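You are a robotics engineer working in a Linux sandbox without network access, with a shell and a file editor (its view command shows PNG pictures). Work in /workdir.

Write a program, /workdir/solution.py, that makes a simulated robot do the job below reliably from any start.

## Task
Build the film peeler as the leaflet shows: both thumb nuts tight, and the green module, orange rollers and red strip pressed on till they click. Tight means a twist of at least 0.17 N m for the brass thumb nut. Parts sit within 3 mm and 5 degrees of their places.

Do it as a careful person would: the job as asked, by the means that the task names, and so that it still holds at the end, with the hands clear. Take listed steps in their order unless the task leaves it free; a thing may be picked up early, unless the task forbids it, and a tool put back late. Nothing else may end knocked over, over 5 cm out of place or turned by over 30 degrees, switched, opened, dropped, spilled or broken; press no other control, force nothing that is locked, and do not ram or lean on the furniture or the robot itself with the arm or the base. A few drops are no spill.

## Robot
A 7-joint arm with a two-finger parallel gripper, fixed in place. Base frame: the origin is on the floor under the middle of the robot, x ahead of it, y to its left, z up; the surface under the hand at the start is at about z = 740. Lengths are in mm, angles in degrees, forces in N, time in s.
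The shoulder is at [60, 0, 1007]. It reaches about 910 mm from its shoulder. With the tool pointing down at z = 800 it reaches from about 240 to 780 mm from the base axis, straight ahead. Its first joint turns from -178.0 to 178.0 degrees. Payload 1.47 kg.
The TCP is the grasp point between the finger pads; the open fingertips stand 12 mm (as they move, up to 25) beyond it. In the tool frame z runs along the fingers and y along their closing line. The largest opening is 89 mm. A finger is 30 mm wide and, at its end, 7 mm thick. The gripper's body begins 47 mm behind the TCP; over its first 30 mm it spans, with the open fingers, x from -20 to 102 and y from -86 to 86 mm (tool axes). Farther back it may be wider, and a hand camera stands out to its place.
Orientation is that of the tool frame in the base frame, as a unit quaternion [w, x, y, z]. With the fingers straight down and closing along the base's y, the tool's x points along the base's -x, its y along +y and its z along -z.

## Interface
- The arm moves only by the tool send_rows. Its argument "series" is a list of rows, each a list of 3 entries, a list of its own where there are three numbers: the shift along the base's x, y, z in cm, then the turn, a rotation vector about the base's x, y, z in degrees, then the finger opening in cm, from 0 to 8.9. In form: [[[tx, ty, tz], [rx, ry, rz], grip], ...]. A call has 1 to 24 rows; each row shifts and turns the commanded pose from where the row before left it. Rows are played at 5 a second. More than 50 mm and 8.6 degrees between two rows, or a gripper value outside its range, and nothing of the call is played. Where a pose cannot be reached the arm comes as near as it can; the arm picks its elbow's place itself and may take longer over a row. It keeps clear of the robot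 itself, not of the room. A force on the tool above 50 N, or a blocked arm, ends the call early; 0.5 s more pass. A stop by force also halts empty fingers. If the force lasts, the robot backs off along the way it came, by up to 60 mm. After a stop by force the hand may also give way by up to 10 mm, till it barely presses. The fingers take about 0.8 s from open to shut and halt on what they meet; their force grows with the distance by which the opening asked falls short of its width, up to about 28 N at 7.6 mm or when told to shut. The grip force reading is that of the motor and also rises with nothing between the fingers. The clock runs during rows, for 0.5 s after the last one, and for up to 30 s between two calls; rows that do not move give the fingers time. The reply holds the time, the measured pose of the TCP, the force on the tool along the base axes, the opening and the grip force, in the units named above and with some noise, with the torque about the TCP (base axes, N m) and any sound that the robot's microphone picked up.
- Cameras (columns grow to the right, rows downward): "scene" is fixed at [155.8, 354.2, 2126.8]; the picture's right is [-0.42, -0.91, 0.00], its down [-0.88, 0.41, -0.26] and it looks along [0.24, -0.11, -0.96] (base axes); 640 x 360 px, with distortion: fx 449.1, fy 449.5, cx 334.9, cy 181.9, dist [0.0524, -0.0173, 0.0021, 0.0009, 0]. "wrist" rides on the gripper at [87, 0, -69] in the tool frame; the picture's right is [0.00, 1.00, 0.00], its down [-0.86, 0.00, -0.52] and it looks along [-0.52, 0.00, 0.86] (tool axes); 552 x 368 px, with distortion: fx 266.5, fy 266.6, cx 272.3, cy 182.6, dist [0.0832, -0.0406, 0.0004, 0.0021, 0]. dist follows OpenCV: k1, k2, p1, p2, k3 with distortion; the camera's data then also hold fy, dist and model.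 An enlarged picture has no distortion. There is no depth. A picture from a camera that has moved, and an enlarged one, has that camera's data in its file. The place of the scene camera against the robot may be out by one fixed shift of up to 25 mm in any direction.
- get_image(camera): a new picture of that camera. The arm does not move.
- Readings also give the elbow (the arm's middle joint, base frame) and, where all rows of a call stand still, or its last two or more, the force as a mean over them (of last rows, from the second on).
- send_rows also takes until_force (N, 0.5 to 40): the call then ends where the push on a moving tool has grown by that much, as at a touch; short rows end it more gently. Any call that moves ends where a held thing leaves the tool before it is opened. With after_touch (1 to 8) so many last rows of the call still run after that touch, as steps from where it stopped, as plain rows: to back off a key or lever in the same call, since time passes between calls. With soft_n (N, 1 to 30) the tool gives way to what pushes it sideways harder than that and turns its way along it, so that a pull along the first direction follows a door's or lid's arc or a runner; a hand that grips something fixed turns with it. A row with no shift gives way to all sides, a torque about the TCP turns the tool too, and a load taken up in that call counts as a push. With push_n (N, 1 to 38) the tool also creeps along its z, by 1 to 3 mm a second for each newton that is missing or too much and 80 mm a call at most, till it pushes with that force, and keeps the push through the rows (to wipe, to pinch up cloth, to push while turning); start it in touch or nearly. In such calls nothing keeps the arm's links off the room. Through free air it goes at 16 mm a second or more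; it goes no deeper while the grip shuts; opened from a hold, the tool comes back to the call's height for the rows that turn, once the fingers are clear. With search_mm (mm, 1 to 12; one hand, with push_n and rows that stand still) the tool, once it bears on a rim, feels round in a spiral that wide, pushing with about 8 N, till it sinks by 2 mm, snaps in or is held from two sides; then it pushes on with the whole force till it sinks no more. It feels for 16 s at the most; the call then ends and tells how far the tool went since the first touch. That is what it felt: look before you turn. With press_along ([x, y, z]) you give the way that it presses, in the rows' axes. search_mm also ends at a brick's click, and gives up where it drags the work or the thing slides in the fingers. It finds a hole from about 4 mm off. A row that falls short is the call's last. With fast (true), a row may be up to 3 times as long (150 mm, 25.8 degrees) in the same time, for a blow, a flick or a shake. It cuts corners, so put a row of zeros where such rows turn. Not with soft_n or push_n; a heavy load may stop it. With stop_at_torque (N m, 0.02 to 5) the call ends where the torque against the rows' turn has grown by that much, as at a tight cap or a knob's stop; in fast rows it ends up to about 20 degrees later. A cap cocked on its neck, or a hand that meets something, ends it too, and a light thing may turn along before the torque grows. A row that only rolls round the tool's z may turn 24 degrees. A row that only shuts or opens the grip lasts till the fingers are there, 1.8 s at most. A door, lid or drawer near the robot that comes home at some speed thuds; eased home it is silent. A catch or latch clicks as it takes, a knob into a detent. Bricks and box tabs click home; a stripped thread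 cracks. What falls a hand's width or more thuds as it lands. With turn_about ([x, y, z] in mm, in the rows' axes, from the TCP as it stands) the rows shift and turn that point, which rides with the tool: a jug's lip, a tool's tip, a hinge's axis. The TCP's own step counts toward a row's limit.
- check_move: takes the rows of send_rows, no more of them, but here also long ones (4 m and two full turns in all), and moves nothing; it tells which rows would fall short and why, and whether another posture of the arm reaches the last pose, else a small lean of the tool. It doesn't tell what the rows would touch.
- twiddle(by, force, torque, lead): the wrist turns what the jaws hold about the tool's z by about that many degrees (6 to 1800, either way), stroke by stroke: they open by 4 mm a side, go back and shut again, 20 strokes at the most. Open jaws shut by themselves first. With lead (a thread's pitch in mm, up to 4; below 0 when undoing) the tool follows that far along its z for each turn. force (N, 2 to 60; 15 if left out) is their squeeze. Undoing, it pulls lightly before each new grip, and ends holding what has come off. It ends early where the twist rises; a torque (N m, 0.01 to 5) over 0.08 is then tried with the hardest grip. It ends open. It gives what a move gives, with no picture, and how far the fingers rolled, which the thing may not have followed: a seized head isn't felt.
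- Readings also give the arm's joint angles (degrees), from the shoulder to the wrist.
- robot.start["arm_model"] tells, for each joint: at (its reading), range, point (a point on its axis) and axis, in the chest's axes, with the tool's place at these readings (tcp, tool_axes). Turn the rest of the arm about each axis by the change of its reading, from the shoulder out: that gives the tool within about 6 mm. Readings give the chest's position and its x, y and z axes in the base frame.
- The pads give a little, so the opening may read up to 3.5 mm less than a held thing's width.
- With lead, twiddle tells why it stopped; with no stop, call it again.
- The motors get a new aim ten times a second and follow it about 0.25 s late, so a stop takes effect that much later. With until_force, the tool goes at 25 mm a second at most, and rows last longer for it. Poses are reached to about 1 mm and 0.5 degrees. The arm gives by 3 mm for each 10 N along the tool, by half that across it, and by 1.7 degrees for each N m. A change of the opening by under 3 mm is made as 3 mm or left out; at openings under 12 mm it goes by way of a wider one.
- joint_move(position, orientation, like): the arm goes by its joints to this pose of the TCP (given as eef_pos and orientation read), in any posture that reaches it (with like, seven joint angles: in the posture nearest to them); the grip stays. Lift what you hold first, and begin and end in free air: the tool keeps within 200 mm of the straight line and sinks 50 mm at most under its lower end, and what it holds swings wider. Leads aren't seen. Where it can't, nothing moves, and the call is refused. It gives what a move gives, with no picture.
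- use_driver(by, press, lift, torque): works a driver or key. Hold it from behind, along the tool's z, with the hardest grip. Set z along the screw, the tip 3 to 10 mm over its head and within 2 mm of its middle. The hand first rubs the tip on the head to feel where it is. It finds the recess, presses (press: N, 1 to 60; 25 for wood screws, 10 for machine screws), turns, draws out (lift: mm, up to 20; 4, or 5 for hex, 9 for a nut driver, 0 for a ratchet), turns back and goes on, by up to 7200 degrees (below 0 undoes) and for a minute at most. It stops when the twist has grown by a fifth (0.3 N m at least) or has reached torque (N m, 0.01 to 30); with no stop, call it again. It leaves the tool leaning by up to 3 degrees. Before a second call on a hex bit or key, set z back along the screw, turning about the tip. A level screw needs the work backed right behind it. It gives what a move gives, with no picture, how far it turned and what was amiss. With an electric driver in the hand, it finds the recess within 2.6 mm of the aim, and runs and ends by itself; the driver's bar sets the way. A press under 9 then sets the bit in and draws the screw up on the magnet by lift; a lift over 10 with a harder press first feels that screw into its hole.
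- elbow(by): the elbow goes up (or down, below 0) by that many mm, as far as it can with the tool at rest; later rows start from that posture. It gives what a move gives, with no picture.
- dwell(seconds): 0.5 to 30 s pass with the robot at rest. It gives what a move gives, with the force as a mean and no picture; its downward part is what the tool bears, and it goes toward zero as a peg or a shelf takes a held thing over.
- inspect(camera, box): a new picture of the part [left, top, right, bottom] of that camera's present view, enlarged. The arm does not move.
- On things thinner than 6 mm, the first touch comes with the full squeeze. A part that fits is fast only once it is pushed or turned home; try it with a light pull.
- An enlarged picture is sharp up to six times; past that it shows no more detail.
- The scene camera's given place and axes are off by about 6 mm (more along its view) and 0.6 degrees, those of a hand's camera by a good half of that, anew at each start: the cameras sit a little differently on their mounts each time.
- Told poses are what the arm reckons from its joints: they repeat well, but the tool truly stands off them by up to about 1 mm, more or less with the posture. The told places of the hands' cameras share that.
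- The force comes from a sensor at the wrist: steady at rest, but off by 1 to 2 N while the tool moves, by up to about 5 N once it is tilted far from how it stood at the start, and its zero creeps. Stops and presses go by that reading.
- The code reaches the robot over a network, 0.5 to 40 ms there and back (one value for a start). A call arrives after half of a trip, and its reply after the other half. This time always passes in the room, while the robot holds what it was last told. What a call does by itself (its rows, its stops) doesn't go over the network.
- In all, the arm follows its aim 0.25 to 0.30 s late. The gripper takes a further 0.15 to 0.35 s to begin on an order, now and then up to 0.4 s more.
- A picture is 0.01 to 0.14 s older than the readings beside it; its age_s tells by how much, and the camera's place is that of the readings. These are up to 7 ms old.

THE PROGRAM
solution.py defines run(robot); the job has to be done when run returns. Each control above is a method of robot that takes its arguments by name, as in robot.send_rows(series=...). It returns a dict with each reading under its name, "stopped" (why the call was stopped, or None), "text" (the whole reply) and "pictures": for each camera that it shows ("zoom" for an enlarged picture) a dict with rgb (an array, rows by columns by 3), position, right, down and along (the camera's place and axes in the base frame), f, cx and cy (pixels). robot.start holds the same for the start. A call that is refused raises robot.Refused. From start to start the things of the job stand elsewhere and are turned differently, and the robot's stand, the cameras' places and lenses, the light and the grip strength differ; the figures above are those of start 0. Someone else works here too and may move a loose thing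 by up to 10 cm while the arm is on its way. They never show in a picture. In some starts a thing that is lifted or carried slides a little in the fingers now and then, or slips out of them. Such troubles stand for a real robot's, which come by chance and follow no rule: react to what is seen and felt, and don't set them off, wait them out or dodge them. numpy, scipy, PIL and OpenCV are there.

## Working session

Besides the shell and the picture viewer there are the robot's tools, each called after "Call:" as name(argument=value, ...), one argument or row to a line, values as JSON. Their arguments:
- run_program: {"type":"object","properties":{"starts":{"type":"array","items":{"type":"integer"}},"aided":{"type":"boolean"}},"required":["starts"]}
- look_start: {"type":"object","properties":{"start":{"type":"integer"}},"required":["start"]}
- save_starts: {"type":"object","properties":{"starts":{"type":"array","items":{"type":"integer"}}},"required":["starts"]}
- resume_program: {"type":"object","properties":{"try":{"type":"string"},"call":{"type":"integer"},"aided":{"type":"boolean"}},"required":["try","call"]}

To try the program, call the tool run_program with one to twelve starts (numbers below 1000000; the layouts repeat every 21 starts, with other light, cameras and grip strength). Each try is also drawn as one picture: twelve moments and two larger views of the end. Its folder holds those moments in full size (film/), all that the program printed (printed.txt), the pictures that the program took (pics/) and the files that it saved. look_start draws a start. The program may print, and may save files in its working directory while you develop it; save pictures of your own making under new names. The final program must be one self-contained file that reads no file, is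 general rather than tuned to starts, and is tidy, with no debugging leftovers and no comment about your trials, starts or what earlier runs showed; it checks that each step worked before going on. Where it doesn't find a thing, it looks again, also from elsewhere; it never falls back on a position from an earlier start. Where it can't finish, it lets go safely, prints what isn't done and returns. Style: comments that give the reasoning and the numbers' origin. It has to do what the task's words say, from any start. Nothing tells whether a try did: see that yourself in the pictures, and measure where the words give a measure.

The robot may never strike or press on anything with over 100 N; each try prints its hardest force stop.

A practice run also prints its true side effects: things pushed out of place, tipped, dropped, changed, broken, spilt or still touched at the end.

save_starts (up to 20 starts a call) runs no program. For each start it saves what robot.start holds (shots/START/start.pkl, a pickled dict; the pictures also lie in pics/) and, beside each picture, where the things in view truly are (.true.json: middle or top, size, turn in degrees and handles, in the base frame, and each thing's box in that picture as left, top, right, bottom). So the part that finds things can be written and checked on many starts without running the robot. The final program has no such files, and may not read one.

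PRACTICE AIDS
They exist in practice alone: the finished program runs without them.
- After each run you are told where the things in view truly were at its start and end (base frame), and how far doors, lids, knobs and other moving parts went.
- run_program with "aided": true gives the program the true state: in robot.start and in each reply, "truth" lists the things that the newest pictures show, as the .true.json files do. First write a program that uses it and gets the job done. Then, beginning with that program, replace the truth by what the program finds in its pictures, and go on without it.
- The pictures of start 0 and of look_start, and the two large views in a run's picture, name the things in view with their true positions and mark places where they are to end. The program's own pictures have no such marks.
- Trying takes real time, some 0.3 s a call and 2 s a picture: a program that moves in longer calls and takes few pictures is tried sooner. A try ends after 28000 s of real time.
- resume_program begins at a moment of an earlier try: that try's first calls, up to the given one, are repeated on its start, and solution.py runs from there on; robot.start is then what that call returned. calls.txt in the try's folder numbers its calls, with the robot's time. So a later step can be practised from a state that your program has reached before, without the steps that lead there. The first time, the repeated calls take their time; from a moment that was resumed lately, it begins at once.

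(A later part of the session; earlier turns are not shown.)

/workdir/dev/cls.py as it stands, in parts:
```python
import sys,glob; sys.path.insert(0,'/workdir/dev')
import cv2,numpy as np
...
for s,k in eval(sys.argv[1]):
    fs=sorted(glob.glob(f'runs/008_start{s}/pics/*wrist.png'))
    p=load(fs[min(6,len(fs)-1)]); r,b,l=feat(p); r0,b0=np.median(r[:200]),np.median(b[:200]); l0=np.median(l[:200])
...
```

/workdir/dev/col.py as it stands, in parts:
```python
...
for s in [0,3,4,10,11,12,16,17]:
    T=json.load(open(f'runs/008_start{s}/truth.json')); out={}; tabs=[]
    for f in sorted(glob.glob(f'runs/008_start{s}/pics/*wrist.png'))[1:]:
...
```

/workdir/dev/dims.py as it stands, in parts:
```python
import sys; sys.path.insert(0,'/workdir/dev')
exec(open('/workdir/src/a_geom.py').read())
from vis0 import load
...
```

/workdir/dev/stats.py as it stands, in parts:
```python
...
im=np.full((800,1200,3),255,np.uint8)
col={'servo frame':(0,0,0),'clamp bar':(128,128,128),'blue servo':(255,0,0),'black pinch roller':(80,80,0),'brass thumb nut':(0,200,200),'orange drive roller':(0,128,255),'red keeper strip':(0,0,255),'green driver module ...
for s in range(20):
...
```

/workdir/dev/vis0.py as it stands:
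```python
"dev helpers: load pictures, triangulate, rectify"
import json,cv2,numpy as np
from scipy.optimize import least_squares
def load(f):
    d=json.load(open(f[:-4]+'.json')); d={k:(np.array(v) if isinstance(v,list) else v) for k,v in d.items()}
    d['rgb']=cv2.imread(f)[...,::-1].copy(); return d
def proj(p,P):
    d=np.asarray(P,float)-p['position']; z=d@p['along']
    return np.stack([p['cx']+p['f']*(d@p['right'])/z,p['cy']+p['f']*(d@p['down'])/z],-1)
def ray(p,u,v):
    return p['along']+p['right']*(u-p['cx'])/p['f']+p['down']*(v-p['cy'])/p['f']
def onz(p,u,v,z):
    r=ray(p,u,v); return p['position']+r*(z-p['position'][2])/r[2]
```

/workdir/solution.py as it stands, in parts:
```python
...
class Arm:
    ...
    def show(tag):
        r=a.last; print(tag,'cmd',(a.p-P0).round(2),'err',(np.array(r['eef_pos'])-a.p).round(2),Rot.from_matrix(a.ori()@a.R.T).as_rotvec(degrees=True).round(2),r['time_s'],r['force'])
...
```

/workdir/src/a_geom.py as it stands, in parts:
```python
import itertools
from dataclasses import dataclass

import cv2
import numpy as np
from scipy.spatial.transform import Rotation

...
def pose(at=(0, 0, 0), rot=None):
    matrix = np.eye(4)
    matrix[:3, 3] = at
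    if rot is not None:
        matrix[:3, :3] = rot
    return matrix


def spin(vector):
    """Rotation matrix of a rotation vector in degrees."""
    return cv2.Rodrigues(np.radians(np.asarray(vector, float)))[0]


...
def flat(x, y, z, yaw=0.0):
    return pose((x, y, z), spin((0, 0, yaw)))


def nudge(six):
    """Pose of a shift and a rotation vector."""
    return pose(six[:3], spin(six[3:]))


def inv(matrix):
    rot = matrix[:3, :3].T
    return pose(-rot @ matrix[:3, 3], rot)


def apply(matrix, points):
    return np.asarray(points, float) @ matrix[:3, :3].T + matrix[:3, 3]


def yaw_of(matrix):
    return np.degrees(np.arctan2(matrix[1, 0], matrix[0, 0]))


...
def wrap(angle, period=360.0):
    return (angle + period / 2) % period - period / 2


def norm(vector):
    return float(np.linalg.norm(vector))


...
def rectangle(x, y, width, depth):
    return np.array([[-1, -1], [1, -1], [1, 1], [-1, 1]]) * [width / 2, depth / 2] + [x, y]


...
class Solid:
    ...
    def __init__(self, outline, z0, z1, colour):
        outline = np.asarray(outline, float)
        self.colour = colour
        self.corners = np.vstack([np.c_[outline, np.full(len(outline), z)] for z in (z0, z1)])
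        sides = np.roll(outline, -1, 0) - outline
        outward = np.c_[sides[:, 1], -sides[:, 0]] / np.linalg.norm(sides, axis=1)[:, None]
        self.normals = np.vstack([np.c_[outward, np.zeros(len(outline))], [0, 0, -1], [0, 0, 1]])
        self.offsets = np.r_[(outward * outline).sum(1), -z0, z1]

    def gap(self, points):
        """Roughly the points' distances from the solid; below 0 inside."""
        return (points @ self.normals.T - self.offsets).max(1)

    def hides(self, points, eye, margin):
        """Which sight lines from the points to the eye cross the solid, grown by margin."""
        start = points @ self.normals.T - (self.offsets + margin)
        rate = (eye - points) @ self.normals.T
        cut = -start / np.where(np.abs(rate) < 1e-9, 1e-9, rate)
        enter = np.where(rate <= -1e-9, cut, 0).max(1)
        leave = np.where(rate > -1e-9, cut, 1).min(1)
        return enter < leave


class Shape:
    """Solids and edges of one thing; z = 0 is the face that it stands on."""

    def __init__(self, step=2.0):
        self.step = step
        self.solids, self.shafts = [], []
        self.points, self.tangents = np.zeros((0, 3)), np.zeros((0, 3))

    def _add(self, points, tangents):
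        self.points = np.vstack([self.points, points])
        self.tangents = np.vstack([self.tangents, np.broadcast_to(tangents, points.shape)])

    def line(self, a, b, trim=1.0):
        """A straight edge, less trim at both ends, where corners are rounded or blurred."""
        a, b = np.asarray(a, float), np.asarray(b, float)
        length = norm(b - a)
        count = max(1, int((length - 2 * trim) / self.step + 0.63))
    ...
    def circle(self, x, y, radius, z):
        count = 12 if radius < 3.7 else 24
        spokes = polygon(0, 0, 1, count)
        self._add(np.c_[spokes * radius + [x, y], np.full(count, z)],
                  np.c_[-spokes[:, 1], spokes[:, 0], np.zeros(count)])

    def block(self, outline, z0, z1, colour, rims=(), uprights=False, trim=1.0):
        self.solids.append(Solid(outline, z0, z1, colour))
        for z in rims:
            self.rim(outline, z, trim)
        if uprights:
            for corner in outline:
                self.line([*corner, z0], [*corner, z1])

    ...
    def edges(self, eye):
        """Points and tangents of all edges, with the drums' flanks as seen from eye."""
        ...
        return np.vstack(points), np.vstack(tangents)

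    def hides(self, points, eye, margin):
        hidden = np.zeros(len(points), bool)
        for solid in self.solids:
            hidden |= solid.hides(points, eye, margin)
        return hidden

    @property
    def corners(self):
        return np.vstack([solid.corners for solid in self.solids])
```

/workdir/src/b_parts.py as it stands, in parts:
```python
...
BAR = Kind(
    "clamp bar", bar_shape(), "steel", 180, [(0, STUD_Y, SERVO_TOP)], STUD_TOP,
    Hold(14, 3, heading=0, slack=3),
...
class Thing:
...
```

View /workdir/pics/s.png

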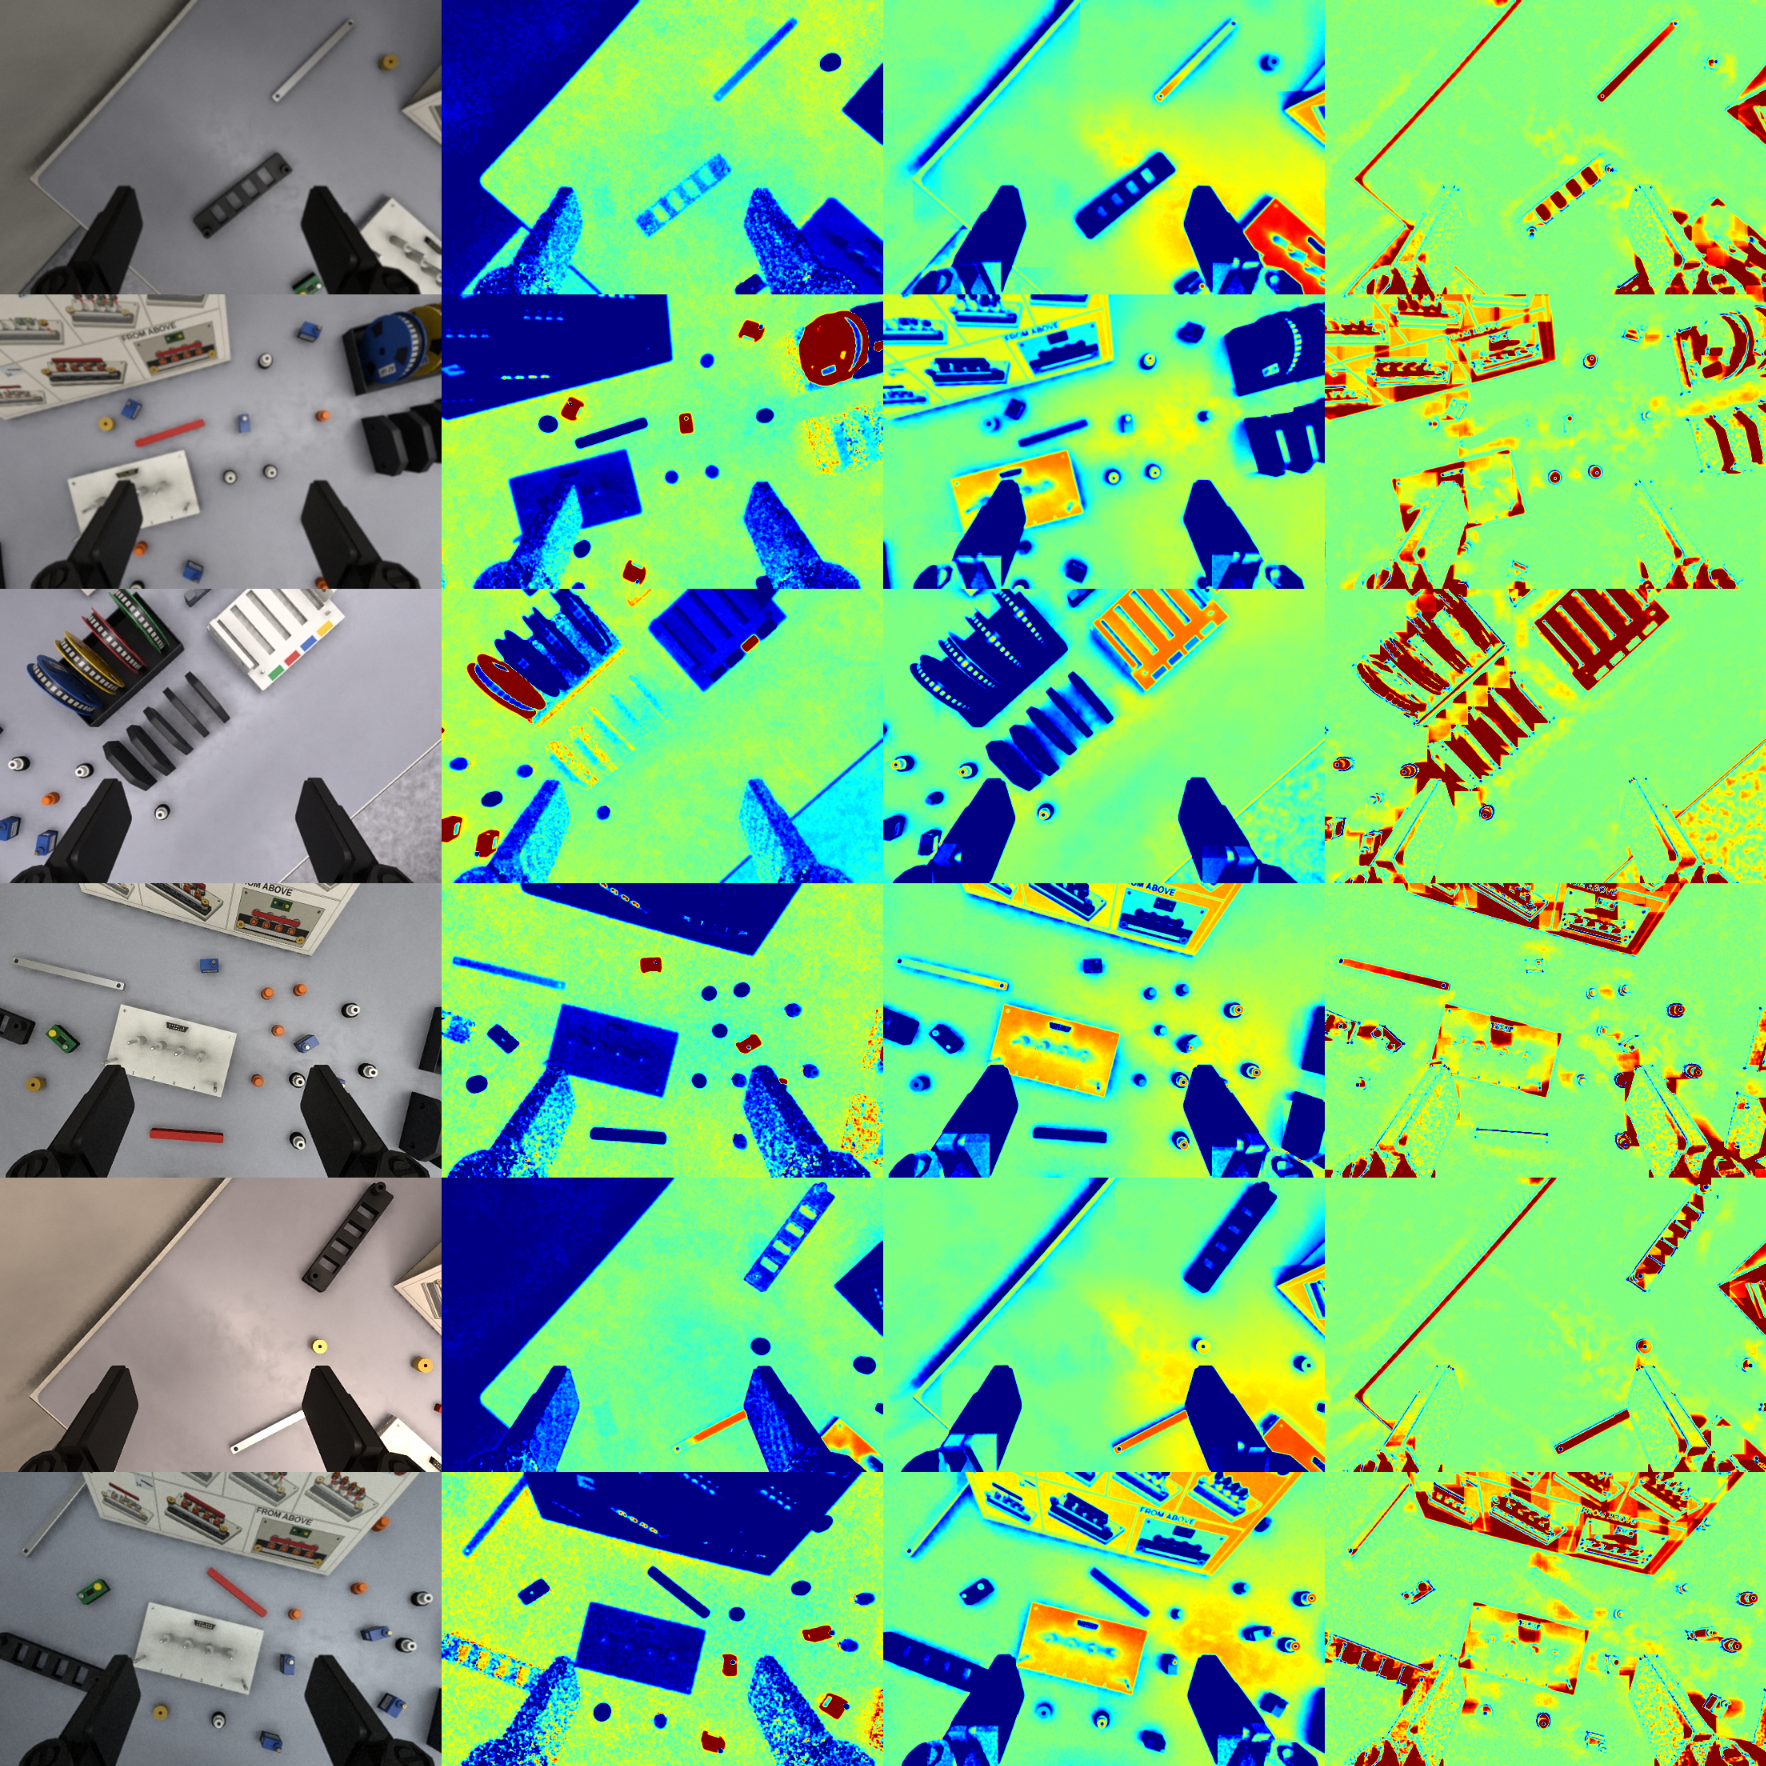

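```bash
cd /workdir; python3 - <<'E'
s=open('src/a_geom.py').read()
s=s.replace('''        self.offsets = np.r_[(outward * outline).sum(1), -z0, z1]
''','''        self.offsets = np.r_[(outward * outline).sum(1), -z0, z1]

    def wire(self, step):
        """Points along all edges."""
        low, high = np.split(self.corners, 2)
        ends = zip(np.vstack([low, high, low]),
                   np.vstack([np.roll(low, 1, 0), np.roll(high, 1, 0), high]))
        return np.vstack([np.linspace(a, b, int(norm(b - a) / step) + 1, endpoint=False)
                          for a, b in ends])
''')
s=s.replace('''    @property
    def corners(self):
        return np.vstack([solid.corners for solid in self.solids])
''','''    def gap(self, points):
        return min((solid.gap(points).min() for solid in self.solids if len(points)),
                   default=np.inf)

    @cached_property
    def corners(self):
        return np.vstack([solid.corners for solid in self.solids])

    @cached_property
    def wire(self):
        return np.vstack([solid.wire(2 * self.step) for solid in self.solids])

    @cached_property
    def bounds(self):
        return self.corners.min(0), self.corners.max(0)

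    @cached_property
    def size(self):
        return self.bounds[1] - self.bounds[0]


def distance(a, a_pose, b, b_pose, limit=20.0):
    """The gap between two placed shapes, as far as it is under limit."""
    gaps = [limit]
    for one, other, relative in ((a, b, inv(b_pose) @ a_pose), (b, a, inv(a_pose) @ b_pose)):
        points = apply(relative, one.wire)
        low, high = other.bounds
        gaps.append(other.gap(points[((points > low - limit) & (points < high + limit)).all(1)]))
    return min(gaps)
''')
s=s.replace("from dataclasses import dataclass","from dataclasses import dataclass\nfrom functools import cached_property, lru_cache")
s=s.replace("from scipy.spatial","from scipy.optimize import least_squares\nfrom scipy.spatial")
open('src/a_geom.py','w').write(s)
E
cat > src/c_hand.py <<'E'


# ---------------------------------------------------------------------------
# The hand, in the tool's axes, as measured in pictures of it.
# ---------------------------------------------------------------------------

WIDEST = 89.0
PAD = 15.0                                      # half a finger's width
DOWN = np.diag([1.0, -1.0, -1.0])               # fingers down, the camera on the +x side
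MOUNT = pose((86.6, 0, -68), np.array(          # the wrist camera's nominal place
    [[0, 1, 0], [-0.8561, 0, -0.5168], [-0.5168, 0, 0.8561]]).T)


def fingertip(gap):
    """How far the tips stand beyond the TCP: they swing on 55 mm links, from 12 to 25 mm."""
    return np.sqrt(55 ** 2 - (gap / 2 - 9) ** 2) - 30.04


def attitude(heading, tilt=0.0):
    """The tool pointing down, its x along heading, then tipped so that it points that way."""
    return spin((0, 0, heading)) @ spin((0, -tilt, 0)) @ DOWN


def heading_of(tool):
    """Read from the closing line, which tilting leaves level."""
    return np.degrees(np.arctan2(tool[0, 1], -tool[1, 1]))


@lru_cache(maxsize=None)
def finger_shape(gap):
    shape, tip = Shape(), fingertip(gap)
    # Pad, its backing, the knuckle and two steps of the link: width, y from the pad's face, z.
    for width, inner, outer, top, bottom in ((2 * PAD, 0, 7, 38, 0), (18, 0, 14, 38, 7),
                                             (30, 0, 22, 70, 36), (16, 0, 37, 60, 46),
                                             (16, 0, 52, 100, 57)):
        for side in (-1, 1):
            middle = side * (gap / 2 + (inner + outer) / 2)
            shape.block(rectangle(0, middle, width, outer - inner), tip - top, tip - bottom, None)
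    return shape


@lru_cache(maxsize=None)
def hand_shape(gap):
    shape = Shape(2.5)
    shape.solids += finger_shape(gap).solids
    shape.block(rectangle(0, 0, 54, 104), -100, -47, None)      # body
    shape.block(rectangle(0, 0, 80, 110), -190, -100, None)     # body and flange
    shape.block(rectangle(-43, 0, 28, 50), -121, -82, None)     # the box at its back
    shape.block(rectangle(92, 0, 40, 30), -102, -64, None)      # camera
    shape.block(rectangle(55, 0, 50, 12), -130, -85, None)      # camera stalk
    return shape
E
cat > src/d_vision.py <<'E'


# ---------------------------------------------------------------------------
# Pictures: colours find a thing, its edges tell where exactly it is.
# ---------------------------------------------------------------------------

def square(size):
    return np.ones((int(size) | 1, int(size) | 1), np.uint8)


def grow(mask, pixels):
    return cv2.dilate(mask.astype(np.uint8), square(2 * pixels + 1)) > 0


def shrink(mask, pixels):
    return ~grow(~mask, pixels)


class Picture:
    """A picture of the wrist camera; error is how the camera truly sits off its told place."""

    def __init__(self, data, error, gap):
        self.rgb = np.asarray(data["rgb"])
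        self.size = np.array(self.rgb.shape[1::-1])
        axes = np.c_[data["right"], data["down"], data["along"]]
        self.told = pose(data["position"], Rotation.from_matrix(axes).as_matrix())
        self.error = error
        self.tool = self.told @ inv(MOUNT)
        self.fingers = finger_shape(round(gap))
        self.focus = np.array([data["f"], data.get("fy", data["f"])])
        self.centre = np.array([data["cx"], data["cy"]])
        self.dist = np.asarray(data.get("dist", np.zeros(5)), float)
        self.colours = {}

    @property
    def camera(self):
        return self.told @ self.error

    @property
    def eye(self):
        return self.camera[:3, 3]

    def project(self, seen):
        """Pixels of points in the camera's axes; what is far out of view stays out."""
        x, y = (seen[:, :2] / np.maximum(seen[:, 2:], 1.0)).T
        k1, k2, p1, p2, _ = self.dist
        r2 = np.minimum(x * x + y * y, 1.8)
        radial = 1 + k1 * r2 + k2 * r2 * r2
        bent = np.c_[x * radial + 2 * p1 * x * y + p2 * (r2 + 2 * x * x),
                     y * radial + 2 * p2 * x * y + p1 * (r2 + 2 * y * y)]
        return np.clip(bent * self.focus + self.centre, -4000, 4000)

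    def pixels(self, points):
        return self.project(apply(inv(self.camera), points))

    def shows(self, pixels, border=0):
        return ((pixels >= border) & (pixels <= self.size - 1 - border)).all(1)

    def scale(self, point):
        """Pixels per mm at a point."""
        return self.focus[0] / max(apply(inv(self.camera), point)[2], 1.0)

    def onto(self, pixels, z):
        """Where the sight lines through pixels meet the level z."""
        lens = np.diag([*self.focus, 1.0])
        lens[:2, 2] = self.centre
        ideal = cv2.undistortPoints(np.asarray(pixels, float)[:, None], lens, self.dist)[:, 0]
        rays = np.c_[ideal, np.ones(len(ideal))] @ self.camera[:3, :3].T
        return self.eye + rays * ((z - self.eye[2]) / np.minimum(rays[:, 2], -0.05))[:, None]

    def paint(self, shape, place):
        """For each pixel the number of the solid that it shows, or -1."""
        canvas = np.full(self.rgb.shape[:2], -1, np.int16)
        corners = [apply(place, solid.corners) for solid in shape.solids]
        for index in np.argsort([points[:, 2].mean() for points in corners]):
            hull = cv2.convexHull((self.pixels(corners[index]) * 8).round().astype(np.int32))
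            cv2.fillConvexPoly(canvas, hull, int(index), shift=3)
        return canvas

    @cached_property
    def open_view(self):
        """The pixels that the fingers do not cover."""
        return ~grow(self.paint(self.fingers, self.tool) >= 0, 5)

    @cached_property
    def contrast(self):
        """The square root evens out the grain between dark and bright areas."""
        return cv2.GaussianBlur(np.sqrt(self.rgb.astype(np.float32) + 4) * 16, (0, 0), 0.7)

    def tones(self):
        """Redness, blueness and brightness as logarithms, so that shade changes only the last."""
        log = np.log(cv2.GaussianBlur(self.rgb.astype(np.float32), (0, 0), 0.8) + 8)
        return log[..., 0] - log[..., 1], log[..., 2] - log[..., 1], log.mean(2)

    def table_tint(self):
        """The bluish table fills most of a picture taken from above; it is the white reference."""
        red, blue, _ = (tone[self.open_view] for tone in self.tones())
        bluer = blue - red / 2 > np.percentile(blue - red / 2, 50)
        return np.median(red[bluer]), np.median(blue[bluer])

    def sort_colours(self, tint, level):
        """Masks by colour; the limits lie between the tones that the parts show."""
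        red, blue, light = self.tones()
        red, blue = red - tint[0], blue - tint[1]
        cool = cv2.GaussianBlur(blue - red / 2, (0, 0), 1.0)
        strong = np.maximum(np.abs(red), np.abs(blue)) > 0.2
        plain = (np.abs(cool) < 0.036) & (np.abs(red) < 0.07) & self.open_view
        scale = self.focus[0] / (self.eye[2] - level)
        smooth = cv2.medianBlur(light, 5)
        usual = np.percentile(light[plain], 60) if plain.any() else light.max()
        # Shade is soft and wide; black things are dark against their own surroundings.
        around = cv2.morphologyEx(np.minimum(smooth, usual), cv2.MORPH_CLOSE, square(90 * scale))
        dark = light - np.maximum(around, usual - 0.5) < -0.38
        gleam = light - cv2.morphologyEx(smooth, cv2.MORPH_OPEN, square(30 * scale)) > 0.3
        table = plain & ~dark
        grey = ~strong & ~dark & ((cool < -0.036) | gleam)
        wide = cv2.morphologyEx((~table).astype(np.uint8), cv2.MORPH_OPEN, square(32 * scale))
        masks = {
            "table": table,
            "black": dark & ~strong,
            "pale": grey,
            "steel": grey & (wide == 0),
            "blue": blue - red > 0.16,
            "green": (red < -0.12) & (blue < -0.05),
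            "red": (red > 0.35) & (blue > -0.38 * red),
            "orange": (red > 0.2) & (blue <= -0.38 * red) & (blue > -2.3 * red),
            "brass": (blue < -0.3) & (blue <= -2.3 * red) & (red > -0.1),
        }
        self.colours = {name: mask & self.open_view for name, mask in masks.items()}

    def find_edges(self, pixels, normals, span):
        """How far along each normal the best edge within span lies, and how strong it is."""
        steps = np.arange(-span - 1.5, span + 1.51, 0.5)
        tangents = normals[:, ::-1] * [-1, 1]
        line = pixels[:, None] + normals[:, None] * steps[None, :, None]
        profile = np.mean([cv2.remap(self.contrast, (line + side * tangents[:, None]).astype(
            np.float32), None, cv2.INTER_CUBIC, borderMode=cv2.BORDER_REPLICATE)
            for side in (-1.2, 0, 1.2)], axis=0)
        slope = np.linalg.norm(profile[:, 2:] - profile[:, :-2], axis=2)
        before, here, after = slope[:, :-2], slope[:, 1:-1], slope[:, 2:]
        peaks = here * ((here >= after) & (here > before))
        steps = steps[2:-2]
        best = np.arange(len(pixels)), (peaks * np.exp(-(steps / span) ** 2)).argmax(1)
        bend = np.minimum(before[best] - 2 * here[best] + after[best], -1e-3)
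        between = np.clip(0.25 * (before[best] - after[best]) / bend, -0.25, 0.25)
        return steps[best[1]] + between, peaks[best]

    def best_shift(self, pixels, normals, span, step):
        """The shift within span that lays the most points on edges of their own direction."""
        soft = cv2.GaussianBlur(self.contrast, (0, 0), 0.6 * step)
        dx, dy = (cv2.Sobel(soft, cv2.CV_32F, *order) * step / 8 for order in ((1, 0), (0, 1)))
        energy = (dx * dx + dy * dy).sum(2) + 5.0 ** 2
        doubled = np.dstack([(dx * dx - dy * dy).sum(2), 2 * (dx * dy).sum(2)]) / energy[..., None]
        wanted = np.c_[normals[:, 0] ** 2 - normals[:, 1] ** 2, 2 * normals.prod(1)]
        count = int(np.ceil(span / step))
        shifts = step * np.array(list(itertools.product(range(-count, count + 1), repeat=2)))
        found = cv2.remap(doubled, (pixels + shifts[:, None]).astype(np.float32), None,
                          cv2.INTER_LINEAR)
        return shifts[np.maximum((found * wanted).sum(2), 0).sum(1).argmax()]


def visible_edges(picture, thing, others):
    """The thing's edge points in view: in its own axes, as pixels, and their normals there."""
    shape, camera = thing.kind.shape, inv(picture.camera) @ thing.pose
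    eye = inv(camera)[:3, 3]
    points, tangents = shape.edges(eye)
    pixels = picture.project(apply(camera, points))
    along = picture.project(apply(camera, points + 0.1 * tangents)) - pixels
    length = np.linalg.norm(along, axis=1) + 1e-9
    seen = picture.shows(pixels, 4) & (length > 0.02 * picture.scale(thing.pose[:3, 3]))
    seen[seen] = ~shape.hides(points[seen], eye, -0.3)
    screens = [(picture.fingers, picture.tool)] + [(o.kind.shape, o.pose) for o in others]
    for screen, place in screens:
        relative = inv(place) @ thing.pose
        seen[seen] = ~screen.hides(apply(relative, points[seen]), apply(relative, eye), 0.3)
    return points[seen], pixels[seen], (along[:, ::-1] * [1, -1] / length[:, None])[seen]


def slide_onto_edges(picture, thing, reach, others):
    """The thing shifted sideways, by up to reach, to where its outline matches best."""
    points, pixels, normals = visible_edges(picture, thing, others)
    if len(points) < 8:
        return thing
    middle = apply(thing.pose, points.mean(0))
    scale = picture.scale(middle)
    some = slice(None, None, len(points) // 200 + 1)
    step = max(1.0, scale * max(0.35, reach / 20))
    shift = picture.best_shift(pixels[some], normals[some], reach * scale, step)
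    moved = picture.onto(picture.pixels(middle[None]) + shift, middle[2])[0] - middle
    return Thing(thing.kind, pose(moved) @ thing.pose)


def fit(pictures, thing, spread, reach, others=()):
    """Lays the thing's edges on those in the pictures.

    spread tells how far it may well be off along and about each level axis and the upright
    (0: not at all), reach how far off its edges are looked for. The score is the share of its
    visible edges that the pictures show where they should be.
    """
    spread = np.array(spread, float)
    free, pivot = np.flatnonzero(spread), flat(*thing.pose[:3, 3], yaw_of(thing.pose))
    start, six = inv(pivot) @ thing.pose, np.zeros(6)
    if reach > 1.5:
        slid = slide_onto_edges(pictures[0], thing, reach, others)
        six[:2] = (inv(pivot) @ slid.pose)[:2, 3] * (spread[:2] > 0)
    score = 0.0
    for span in (0.6 * reach, 0.4 * reach, 1.2, 0.8, 0.5, 0.4):
        thing, matches, count = Thing(thing.kind, pivot @ nudge(six) @ start), [], 0
        for picture in pictures:
            points, pixels, normals = visible_edges(picture, thing, others)
            count += len(points)
            if len(points):
                scale = picture.scale(apply(thing.pose, points.mean(0)))
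                width = max(1.5, min(span, reach) * scale)
                offsets, strength = picture.find_edges(pixels, normals, width)
                good = strength > 4
                # An edge is good to 0.25 pixels, the shapes to 0.1 mm.
                noise = np.hypot(0.25, 0.1 * scale) / np.minimum(1, strength[good] / 20)
                matches.append((picture, points[good], normals[good], noise, width,
                                (pixels + normals * offsets[:, None])[good]))
        if sum(len(match[1]) for match in matches) < 8:
            return Thing(thing.kind, thing.pose, 0.0)

        def misses(six):
            place = pivot @ nudge(six) @ start
            return np.concatenate([((picture.pixels(apply(place, points)) - found) * normals).sum(1)
                                   for picture, points, normals, _, _, found in matches])

        noise = np.concatenate([match[3] for match in matches])
        width = np.concatenate([np.full(len(match[1]), match[4]) for match in matches])
        miss = misses(six)
        slopes = np.array([(misses(six + 1e-3 * np.eye(6)[i]) - miss) * 1e3 for i in free]).T
        for _ in range(4):
            # Neighbouring points err together, so all count as some 30 separate ones.
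            weight = min(1, 30 / len(miss)) / noise ** 2 / (1 + (miss / (0.35 * width)) ** 2)
            prior = 1 / spread[free] ** 2
            change = -np.linalg.solve(slopes.T @ (slopes * weight[:, None]) + np.diag(prior),
                                      slopes.T @ (weight * miss) + prior * six[free])
            six[free] += change
            miss = miss + slopes @ change
        score = (np.abs(miss) < 0.55 * width).sum() / count
    return Thing(thing.kind, pivot @ nudge(six) @ start, score)


def likeness(picture, thing):
    """The share of the thing that is in view, and how well the colours in and round it match."""
    shape, colours = thing.kind.shape, picture.colours
    painted = picture.paint(shape, thing.pose)
    whole = painted >= 0
    corners = picture.pixels(apply(thing.pose, shape.corners))
    if not whole.any():
        return 0.0, 0.0
    in_view = picture.shows(corners).mean() * picture.open_view[whole].mean()
    hits = []
    for colour in {solid.colour for solid in shape.solids} - {None}:
        area = np.isin(painted, [i for i, s in enumerate(shape.solids) if s.colour == colour])
        area &= picture.open_view
        if area.any():
            hits.append((area.sum() ** 0.5, grow(colours[colour], 1)[area].mean()))
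    ring = grow(whole, 7) & ~grow(whole, 4) & picture.open_view
    if not hits or not ring.any():
        return in_view, 0.0
    weights, shares = zip(*hits)
    return in_view, np.average(shares, weights=weights) * min(1, colours["table"][ring].mean() / 0.6)


def guesses(picture, kind, level):
    """Poses worth trying, for each patch of the kind's colour that is of about its size."""
    length, width = np.sort(kind.shape.size[:2])[::-1]
    top = level + PLATE if kind is BASE else level + 0.6 * kind.shape.size[2]
    joined = cv2.morphologyEx(picture.colours[kind.colour].astype(np.uint8), cv2.MORPH_CLOSE,
                              square(3))
    for contour in cv2.findContours(joined, cv2.RETR_LIST, cv2.CHAIN_APPROX_NONE)[0]:
        if len(contour) < 14 or cv2.contourArea(contour, oriented=True) > 0:
            continue
        spots = picture.onto(contour[:, 0], top)[:, :2].astype(np.float32)
        middle, sides, angle = cv2.minAreaRect(spots)
        angle += 90 * (sides[1] > sides[0])
        spare = 0.7 * kind.shape.size[2] + 8
        if not (0.6 * length < max(sides) < length + spare
                and 0.4 * width < min(sides) < width + spare):
            continue
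        # A long thing may be partly hidden, so it is also laid against either end of the patch.
        missing = (length - max(sides)) / 2
        shifts = (0, -missing, missing) if length > 100 and abs(missing) > 4 else (0,)
        turns = np.arange(0, kind.period or 1, 180 if length > 40 else 30)
        z = level + PLATE if kind is BASE else level
        yield [flat(*middle, z, angle) @ flat(shift, 0, 0, turn)
               for shift in shifts for turn in turns]


def lying(kind):
    """The spread for fitting a thing that lies on the table."""
    return 10, 10, 0, 0, 0, 20 * bool(kind.period)


def detect(picture, kind, level):
    """The things of a kind that stand on the table in a picture."""
    found = []
    for poses in guesses(picture, kind, level):
        if max(likeness(picture, Thing(kind, place))[1] for place in poses[:2] + poses[-2:]) < 0.3:
            continue
        trials = []
        for place in poses:
            thing = fit([picture], Thing(kind, place), lying(kind), 8 if kind is BASE else 4)
            in_view, match = likeness(picture, thing)
            if in_view > 0.6 and match > 0.6 and thing.score > 0.35:
                trials.append(Thing(kind, thing.pose, in_view * (match + thing.score) / 2))
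        found += sorted(trials, key=lambda thing: thing.score)[-1:]
    return found
E
cat > dev/mk.sh <<'E'
cd /workdir; cat src/*.py > solution.py; python3 -m pyflakes solution.py 2>/dev/null; python3 -c "import solution"
E
cat > dev/t_detect.py <<'E'
import sys,glob,json,time; sys.path.insert(0,'/workdir/dev')
for f in sorted(glob.glob('/workdir/src/[a-d]*.py')): exec(open(f).read())
from vis0 import load
NAMES={'servo frame':FRAME,'clamp bar':BAR,'blue servo':SERVO,'black pinch roller':PINCH,'brass thumb nut':NUT,'orange drive roller':DRIVE,'red keeper strip':STRIP,'green driver module':MODULE,'peeler base':BASE}
def draw(p,things):
    im=p.rgb[...,::-1].copy()
    for t in things:
        _,px,_=visible_edges(p,t,())
        for u in px: cv2.circle(im,tuple((u*16).astype(int)),8,(255,0,255),-1,cv2.LINE_AA,4)
        if len(px): cv2.putText(im,'%s %.2f'%(t.kind.name.split()[-1][:3],t.score),tuple(px.max(0).astype(int)),0,.4,(0,0,0))
    return im
if __name__=='__main__':
  for s in eval(sys.argv[1]):
    T=json.load(open(f'runs/008_start{s}/truth.json')); fs=sorted(glob.glob(f'runs/008_start{s}/pics/*wrist.png'))[1:]
    pics=[Picture(load(f),np.eye(4),89) for f in fs]; tint=pics[min(5,len(pics)-2)].table_tint(); t0=time.time()
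    res={i:[] for i in range(len(T))}; false=[]; ims=[]
    for k,p in enumerate(pics):
        p.sort_colours(tint,740); found=[t for kind in (BASE,)+LEAFLET_ORDER for t in detect(p,kind,740)]
        for t in found:
            m=[i for i,u in enumerate(T) if NAMES.get(u['name']) is t.kind and norm(t.pose[:2,3]-u['centre'][:2])<15]
            if m: res[m[0]].append('%.2f/%d'%(t.score,wrap(yaw_of(t.pose)-T[m[0]]['yaw'],t.kind.period) if t.kind.period else 0))
            else: false.append((k,t.kind.name,t.pose[:2,3].round().tolist(),round(float(t.score),2)))
        ims.append(draw(p,found))
    print(s,'t',round(time.time()-t0,1),' | '.join(T[i]['name'].split()[-2][:5]+' '+' '.join(v) for i,v in res.items() if T[i]['name'] in NAMES)); print('   extra',false)
    ims+=[ims[0]*0]*(-len(ims)%3); cv2.imwrite('pics/s.png',np.vstack([np.hstack(ims[i:i+3]) for i in range(0,len(ims),3)]))
E
python3 dev/t_detect.py "[0,3,4,10,11,17,12]"
```

```text
0 t 10.9 servo 0.92/0 | clamp 0.90/0 | blue 0.80/2 0.85/0 | pinch 0.90/0 0.93/0 | blue 0.88/-1 0.82/0 | blue 0.77/0 0.76/0 | pinch 0.82/0 0.72/0 0.92/0 0.93/0 | blue 0.88/0 0.82/0 0.59/179 | pinch 0.91/0 0.95/0 | thumb 0.92/0 0.91/0 | thumb 0.92/0 0.88/0 | drive 0.90/0 0.95/0 0.94/0 0.50/0 | drive 0.88/0 0.95/0 0.95/0 0.89/0 | drive 0.91/0 0.93/0 0.93/0 0.95/0 | drive 0.94/0 0.95/0 | keepe 0.99/0 0.97/0 0.74/0 0.98/0 | pinch 0.91/0 0.90/0 0.94/0 0.94/0
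   extra [(0, 'thumb nut', [475.0, -626.0], 0.51), (0, 'orange roller', [734.0, -491.0], 0.71), (0, 'orange roller', [732.0, -548.0], 0.57), (1, 'orange roller', [734.0, -479.0], 0.66), (1, 'orange roller', [732.0, -541.0], 0.74), (1, 'red strip', [642.0, 188.0], 0.53), (2, 'base', [549.0, 225.0], 0.78), (3, 'green module', [415.0, 311.0], 0.97), (3, 'pinch roller', [697.0, 77.0], 0.56), (3, 'pinch roller', [694.0, 124.0], 0.6), (4, 'green module', [414.0, 309.0], 0.96), (5, 'base', [550.0, 221.0], 0.92), (5, 'green module', [422.0, 306.0], 0.96)]
3 t 12.8 servo 0.65/-179 0.92/0 | clamp 0.58/0 0.93/0 | blue 0.82/1 0.78/0 0.61/178 0.84/1 | pinch 0.65/0 0.95/0 0.69/0 | blue 0.53/0 0.78/0 0.41/174 0.80/-1 | pinch 0.91/0 0.91/0 | blue 0.53/0 0.87/0 0.78/-1 0.79/0 0.81/0 | pinch 0.92/0 0.96/0 0.62/0 0.90/0 0.90/0 | blue 0.81/0 0.78/0 | pinch 0.89/0 0.46/0 0.92/0 0.90/0 | thumb 0.91/0 | thumb 0.91/0 0.88/0 | drive 0.92/0 0.95/0 0.91/0 | drive 0.63/0 0.91/0 0.94/0 0.94/0 0.94/0 | drive 0.92/0 | drive 0.92/0 0.84/0 0.93/0 0.89/0 0.91/0 | keepe 1.00/0 0.99/0
   extra [(0, 'clamp bar', [244.0, -611.0], 0.31), (2, 'base', [597.0, 172.0], 0.94), (2, 'green module', [480.0, 225.0], 0.92), (3, 'base', [597.0, 170.0], 0.57), (3, 'green module', [480.0, 224.0], 0.94), (4, 'base', [597.0, 171.0], 0.96), (4, 'green module', [479.0, 226.0], 0.94), (4, 'frame', [491.0, 355.0], 0.55), (5, 'base', [598.0, 173.0], 0.89), (5, 'green module', [481.0, 227.0], 0.94), (5, 'frame', [493.0, 311.0], 0.44), (6, 'green module', [483.0, 226.0], 0.94), (6, 'frame', [496.0, 318.0], 0.4)]
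4 t 12.9 servo 0.64/0 0.92/0 | clamp 0.38/0 0.52/0 | blue 0.82/0 0.87/0 0.80/0 0.84/0 | pinch 0.87/0 0.88/0 0.90/0 0.90/0 | blue 0.61/0 0.73/0 0.44/-87 0.83/0 0.83/0 0.59/161 | pinch 0.63/0 0.91/0 0.62/0 | blue 0.77/0 0.81/-1 0.81/0 0.81/0 0.81/-1 | pinch 0.89/0 0.87/0 0.87/0 0.90/0 | blue 0.75/0 0.83/0 0.73/-2 | pinch 0.67/0 0.93/0 0.89/0 | thumb 0.88/0 | thumb 0.87/0 0.83/0 0.91/0 0.90/0 0.89/0 | drive 0.89/0 0.90/0 | drive 0.58/0 0.88/0 0.89/0 0.88/0 0.90/0 | drive 0.92/0 0.76/0 | drive 0.92/0 0.90/0
   extra [(1, 'base', [601.0, 169.0], 0.56), (1, 'red strip', [715.0, 126.0], 1.0), (2, 'base', [601.0, 169.0], 0.95), (2, 'green module', [654.0, 377.0], 0.94), (2, 'red strip', [715.0, 126.0], 0.99), (3, 'base', [601.0, 171.0], 0.6), (3, 'green module', [653.0, 378.0], 0.93), (3, 'red strip', [714.0, 128.0], 0.85), (4, 'base', [600.0, 171.0], 0.94), (5, 'base', [601.0, 169.0], 0.91), (5, 'clamp bar', [249.0, 121.0], 0.47), (5, 'clamp bar', [249.0, -87.0], 0.53)]
10 t 9.8 servo 0.88/0 0.90/0 | clamp 0.81/0 0.87/0 0.81/0 | blue 0.79/0 0.81/0 | pinch 0.86/0 | blue 0.82/1 0.62/0 0.87/0 | pinch 0.66/0 0.94/0 0.63/0 0.83/0 | blue 0.74/-1 0.75/-1 0.76/-1 | pinch 0.80/0 | blue 0.78/0 0.69/-179 | pinch 0.81/0 | thumb 0.90/0 1.00/0 0.85/0 0.85/0 0.65/0 | thumb 0.96/0 0.88/0 0.87/0 0.79/0 | drive 0.87/0 0.82/0 0.86/0 0.86/0 | drive 0.82/0 0.84/0 | drive 0.89/0 0.86/0 | drive 0.89/0 0.86/0 0.81/0
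   extra [(1, 'base', [541.0, -134.0], 0.9), (1, 'green module', [484.0, 48.0], 0.55), (2, 'green module', [486.0, 45.0], 0.92), (4, 'base', [552.0, -140.0], 0.55), (4, 'green module', [494.0, 44.0], 0.84), (5, 'base', [544.0, -135.0], 0.87), (5, 'green module', [486.0, 48.0], 0.95), (5, 'red strip', [393.0, -112.0], 0.98), (6, 'base', [541.0, -128.0], 0.87), (6, 'green module', [482.0, 53.0], 0.86), (6, 'clamp bar', [546.0, 95.0], 0.48), (6, 'red strip', [392.0, -105.0], 0.77)]
11 t 9.4 servo 0.94/0 | clamp 0.86/0 0.60/0 0.90/0 0.66/0 | blue 0.83/1 0.79/1 0.83/1 | pinch 0.85/0 0.92/0 | blue 0.85/0 0.77/0 0.73/97 0.86/0 0.74/-179 | pinch 0.89/0 0.91/0 0.71/0 0.90/0 | blue 0.80/0 0.79/0 0.77/-179 | pinch 0.91/0 0.85/0 0.92/0 | blue 0.82/0 0.84/-1 | pinch 0.90/0 0.87/0 0.91/0 | thumb 0.69/0 0.98/0 0.89/0 0.89/0 0.91/0 | thumb 0.89/0 0.95/0 0.91/0 | drive 0.91/0 0.91/0 | drive 0.89/0 0.84/0 0.94/0 0.91/0 0.87/0 | drive 0.90/0 0.85/0 0.92/0 0.70/0 | drive 0.91/0 0.92/0 0.96/0 0.90/0
   extra [(1, 'base', [547.0, -31.0], 0.71), (1, 'red strip', [690.0, -36.0], 0.88), (2, 'frame', [767.0, 342.0], 0.7), (2, 'red strip', [692.0, -35.0], 1.0), (5, 'green module', [405.0, 42.0], 0.97)]
17 t 10.9 servo 0.95/0 | clamp 0.96/0 0.94/0 | blue 0.82/0 0.83/0 0.86/1 | pinch 0.92/0 0.73/0 0.95/0 0.91/0 0.93/0 | blue 0.79/0 0.77/0 0.42/-7 | pinch 0.92/0 0.92/0 | blue 0.84/0 0.77/3 0.82/0 0.85/0 | pinch 0.90/0 0.66/0 0.94/0 0.92/0 0.93/0 | blue 0.80/-2 0.77/1 | pinch 0.66/0 0.88/0 0.70/0 0.92/0 0.65/0 | thumb 0.55/0 | thumb 0.93/0 0.99/0 | drive 0.89/0 0.91/0 0.63/0 | drive 0.90/0 0.92/0 | drive 0.92/0 0.90/0 | drive 0.92/0 0.71/0 0.95/0 0.94/0 0.96/0
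   extra [(1, 'base', [602.0, 171.0], 0.33), (1, 'orange roller', [790.0, -556.0], 0.75), (2, 'base', [601.0, 222.0], 0.94), (2, 'green module', [574.0, 414.0], 0.95), (2, 'red strip', [458.0, 158.0], 1.0), (3, 'base', [601.0, 222.0], 0.69), (3, 'green module', [573.0, 415.0], 0.89), (3, 'red strip', [455.0, 169.0], 0.65), (4, 'base', [601.0, 224.0], 0.97), (4, 'red strip', [459.0, 161.0], 0.99), (5, 'base', [603.0, 220.0], 0.92), (5, 'red strip', [461.0, 155.0], 0.98), (6, 'red strip', [458.0, 149.0], 0.85)]
12 t 9.5 servo 0.85/0 0.87/0 0.81/0 | clamp 0.82/0 0.92/0 | blue 0.70/-3 0.77/-1 | pinch 0.62/0 0.88/0 | blue 0.75/2 0.74/-1 | pinch 0.89/0 0.79/0 0.82/0 | pinch 0.67/0 0.79/0 | blue 0.67/10 0.74/2 0.72/0 0.64/7 | pinch 0.86/0 0.64/0 0.83/0 | thumb 0.85/0 0.89/0 | thumb 0.79/0 0.80/0 | drive 0.79/0 0.83/0 0.84/0 0.82/0 0.80/0 | drive 0.82/0 0.78/0 0.79/0 | drive 0.80/0 0.79/0 0.83/0 | drive 0.82/0 0.86/0 | keepe 0.98/0 0.97/0 | blue 0.78/1 0.52/175 0.62/-175 0.72/-3 0.67/5
   extra [(0, 'red strip', [693.0, -104.0], 0.38), (1, 'base', [599.0, 18.0], 0.56), (2, 'base', [600.0, 21.0], 0.64), (2, 'green module', [445.0, 125.0], 0.82), (3, 'green module', [443.0, 133.0], 0.44), (4, 'base', [596.0, 25.0], 0.73), (4, 'green module', [440.0, 129.0], 0.91), (5, 'base', [598.0, 20.0], 0.92), (5, 'green module', [443.0, 122.0], 0.89), (6, 'base', [596.0, 15.0], 0.45), (6, 'green module', [440.0, 115.0], 0.73)]
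```

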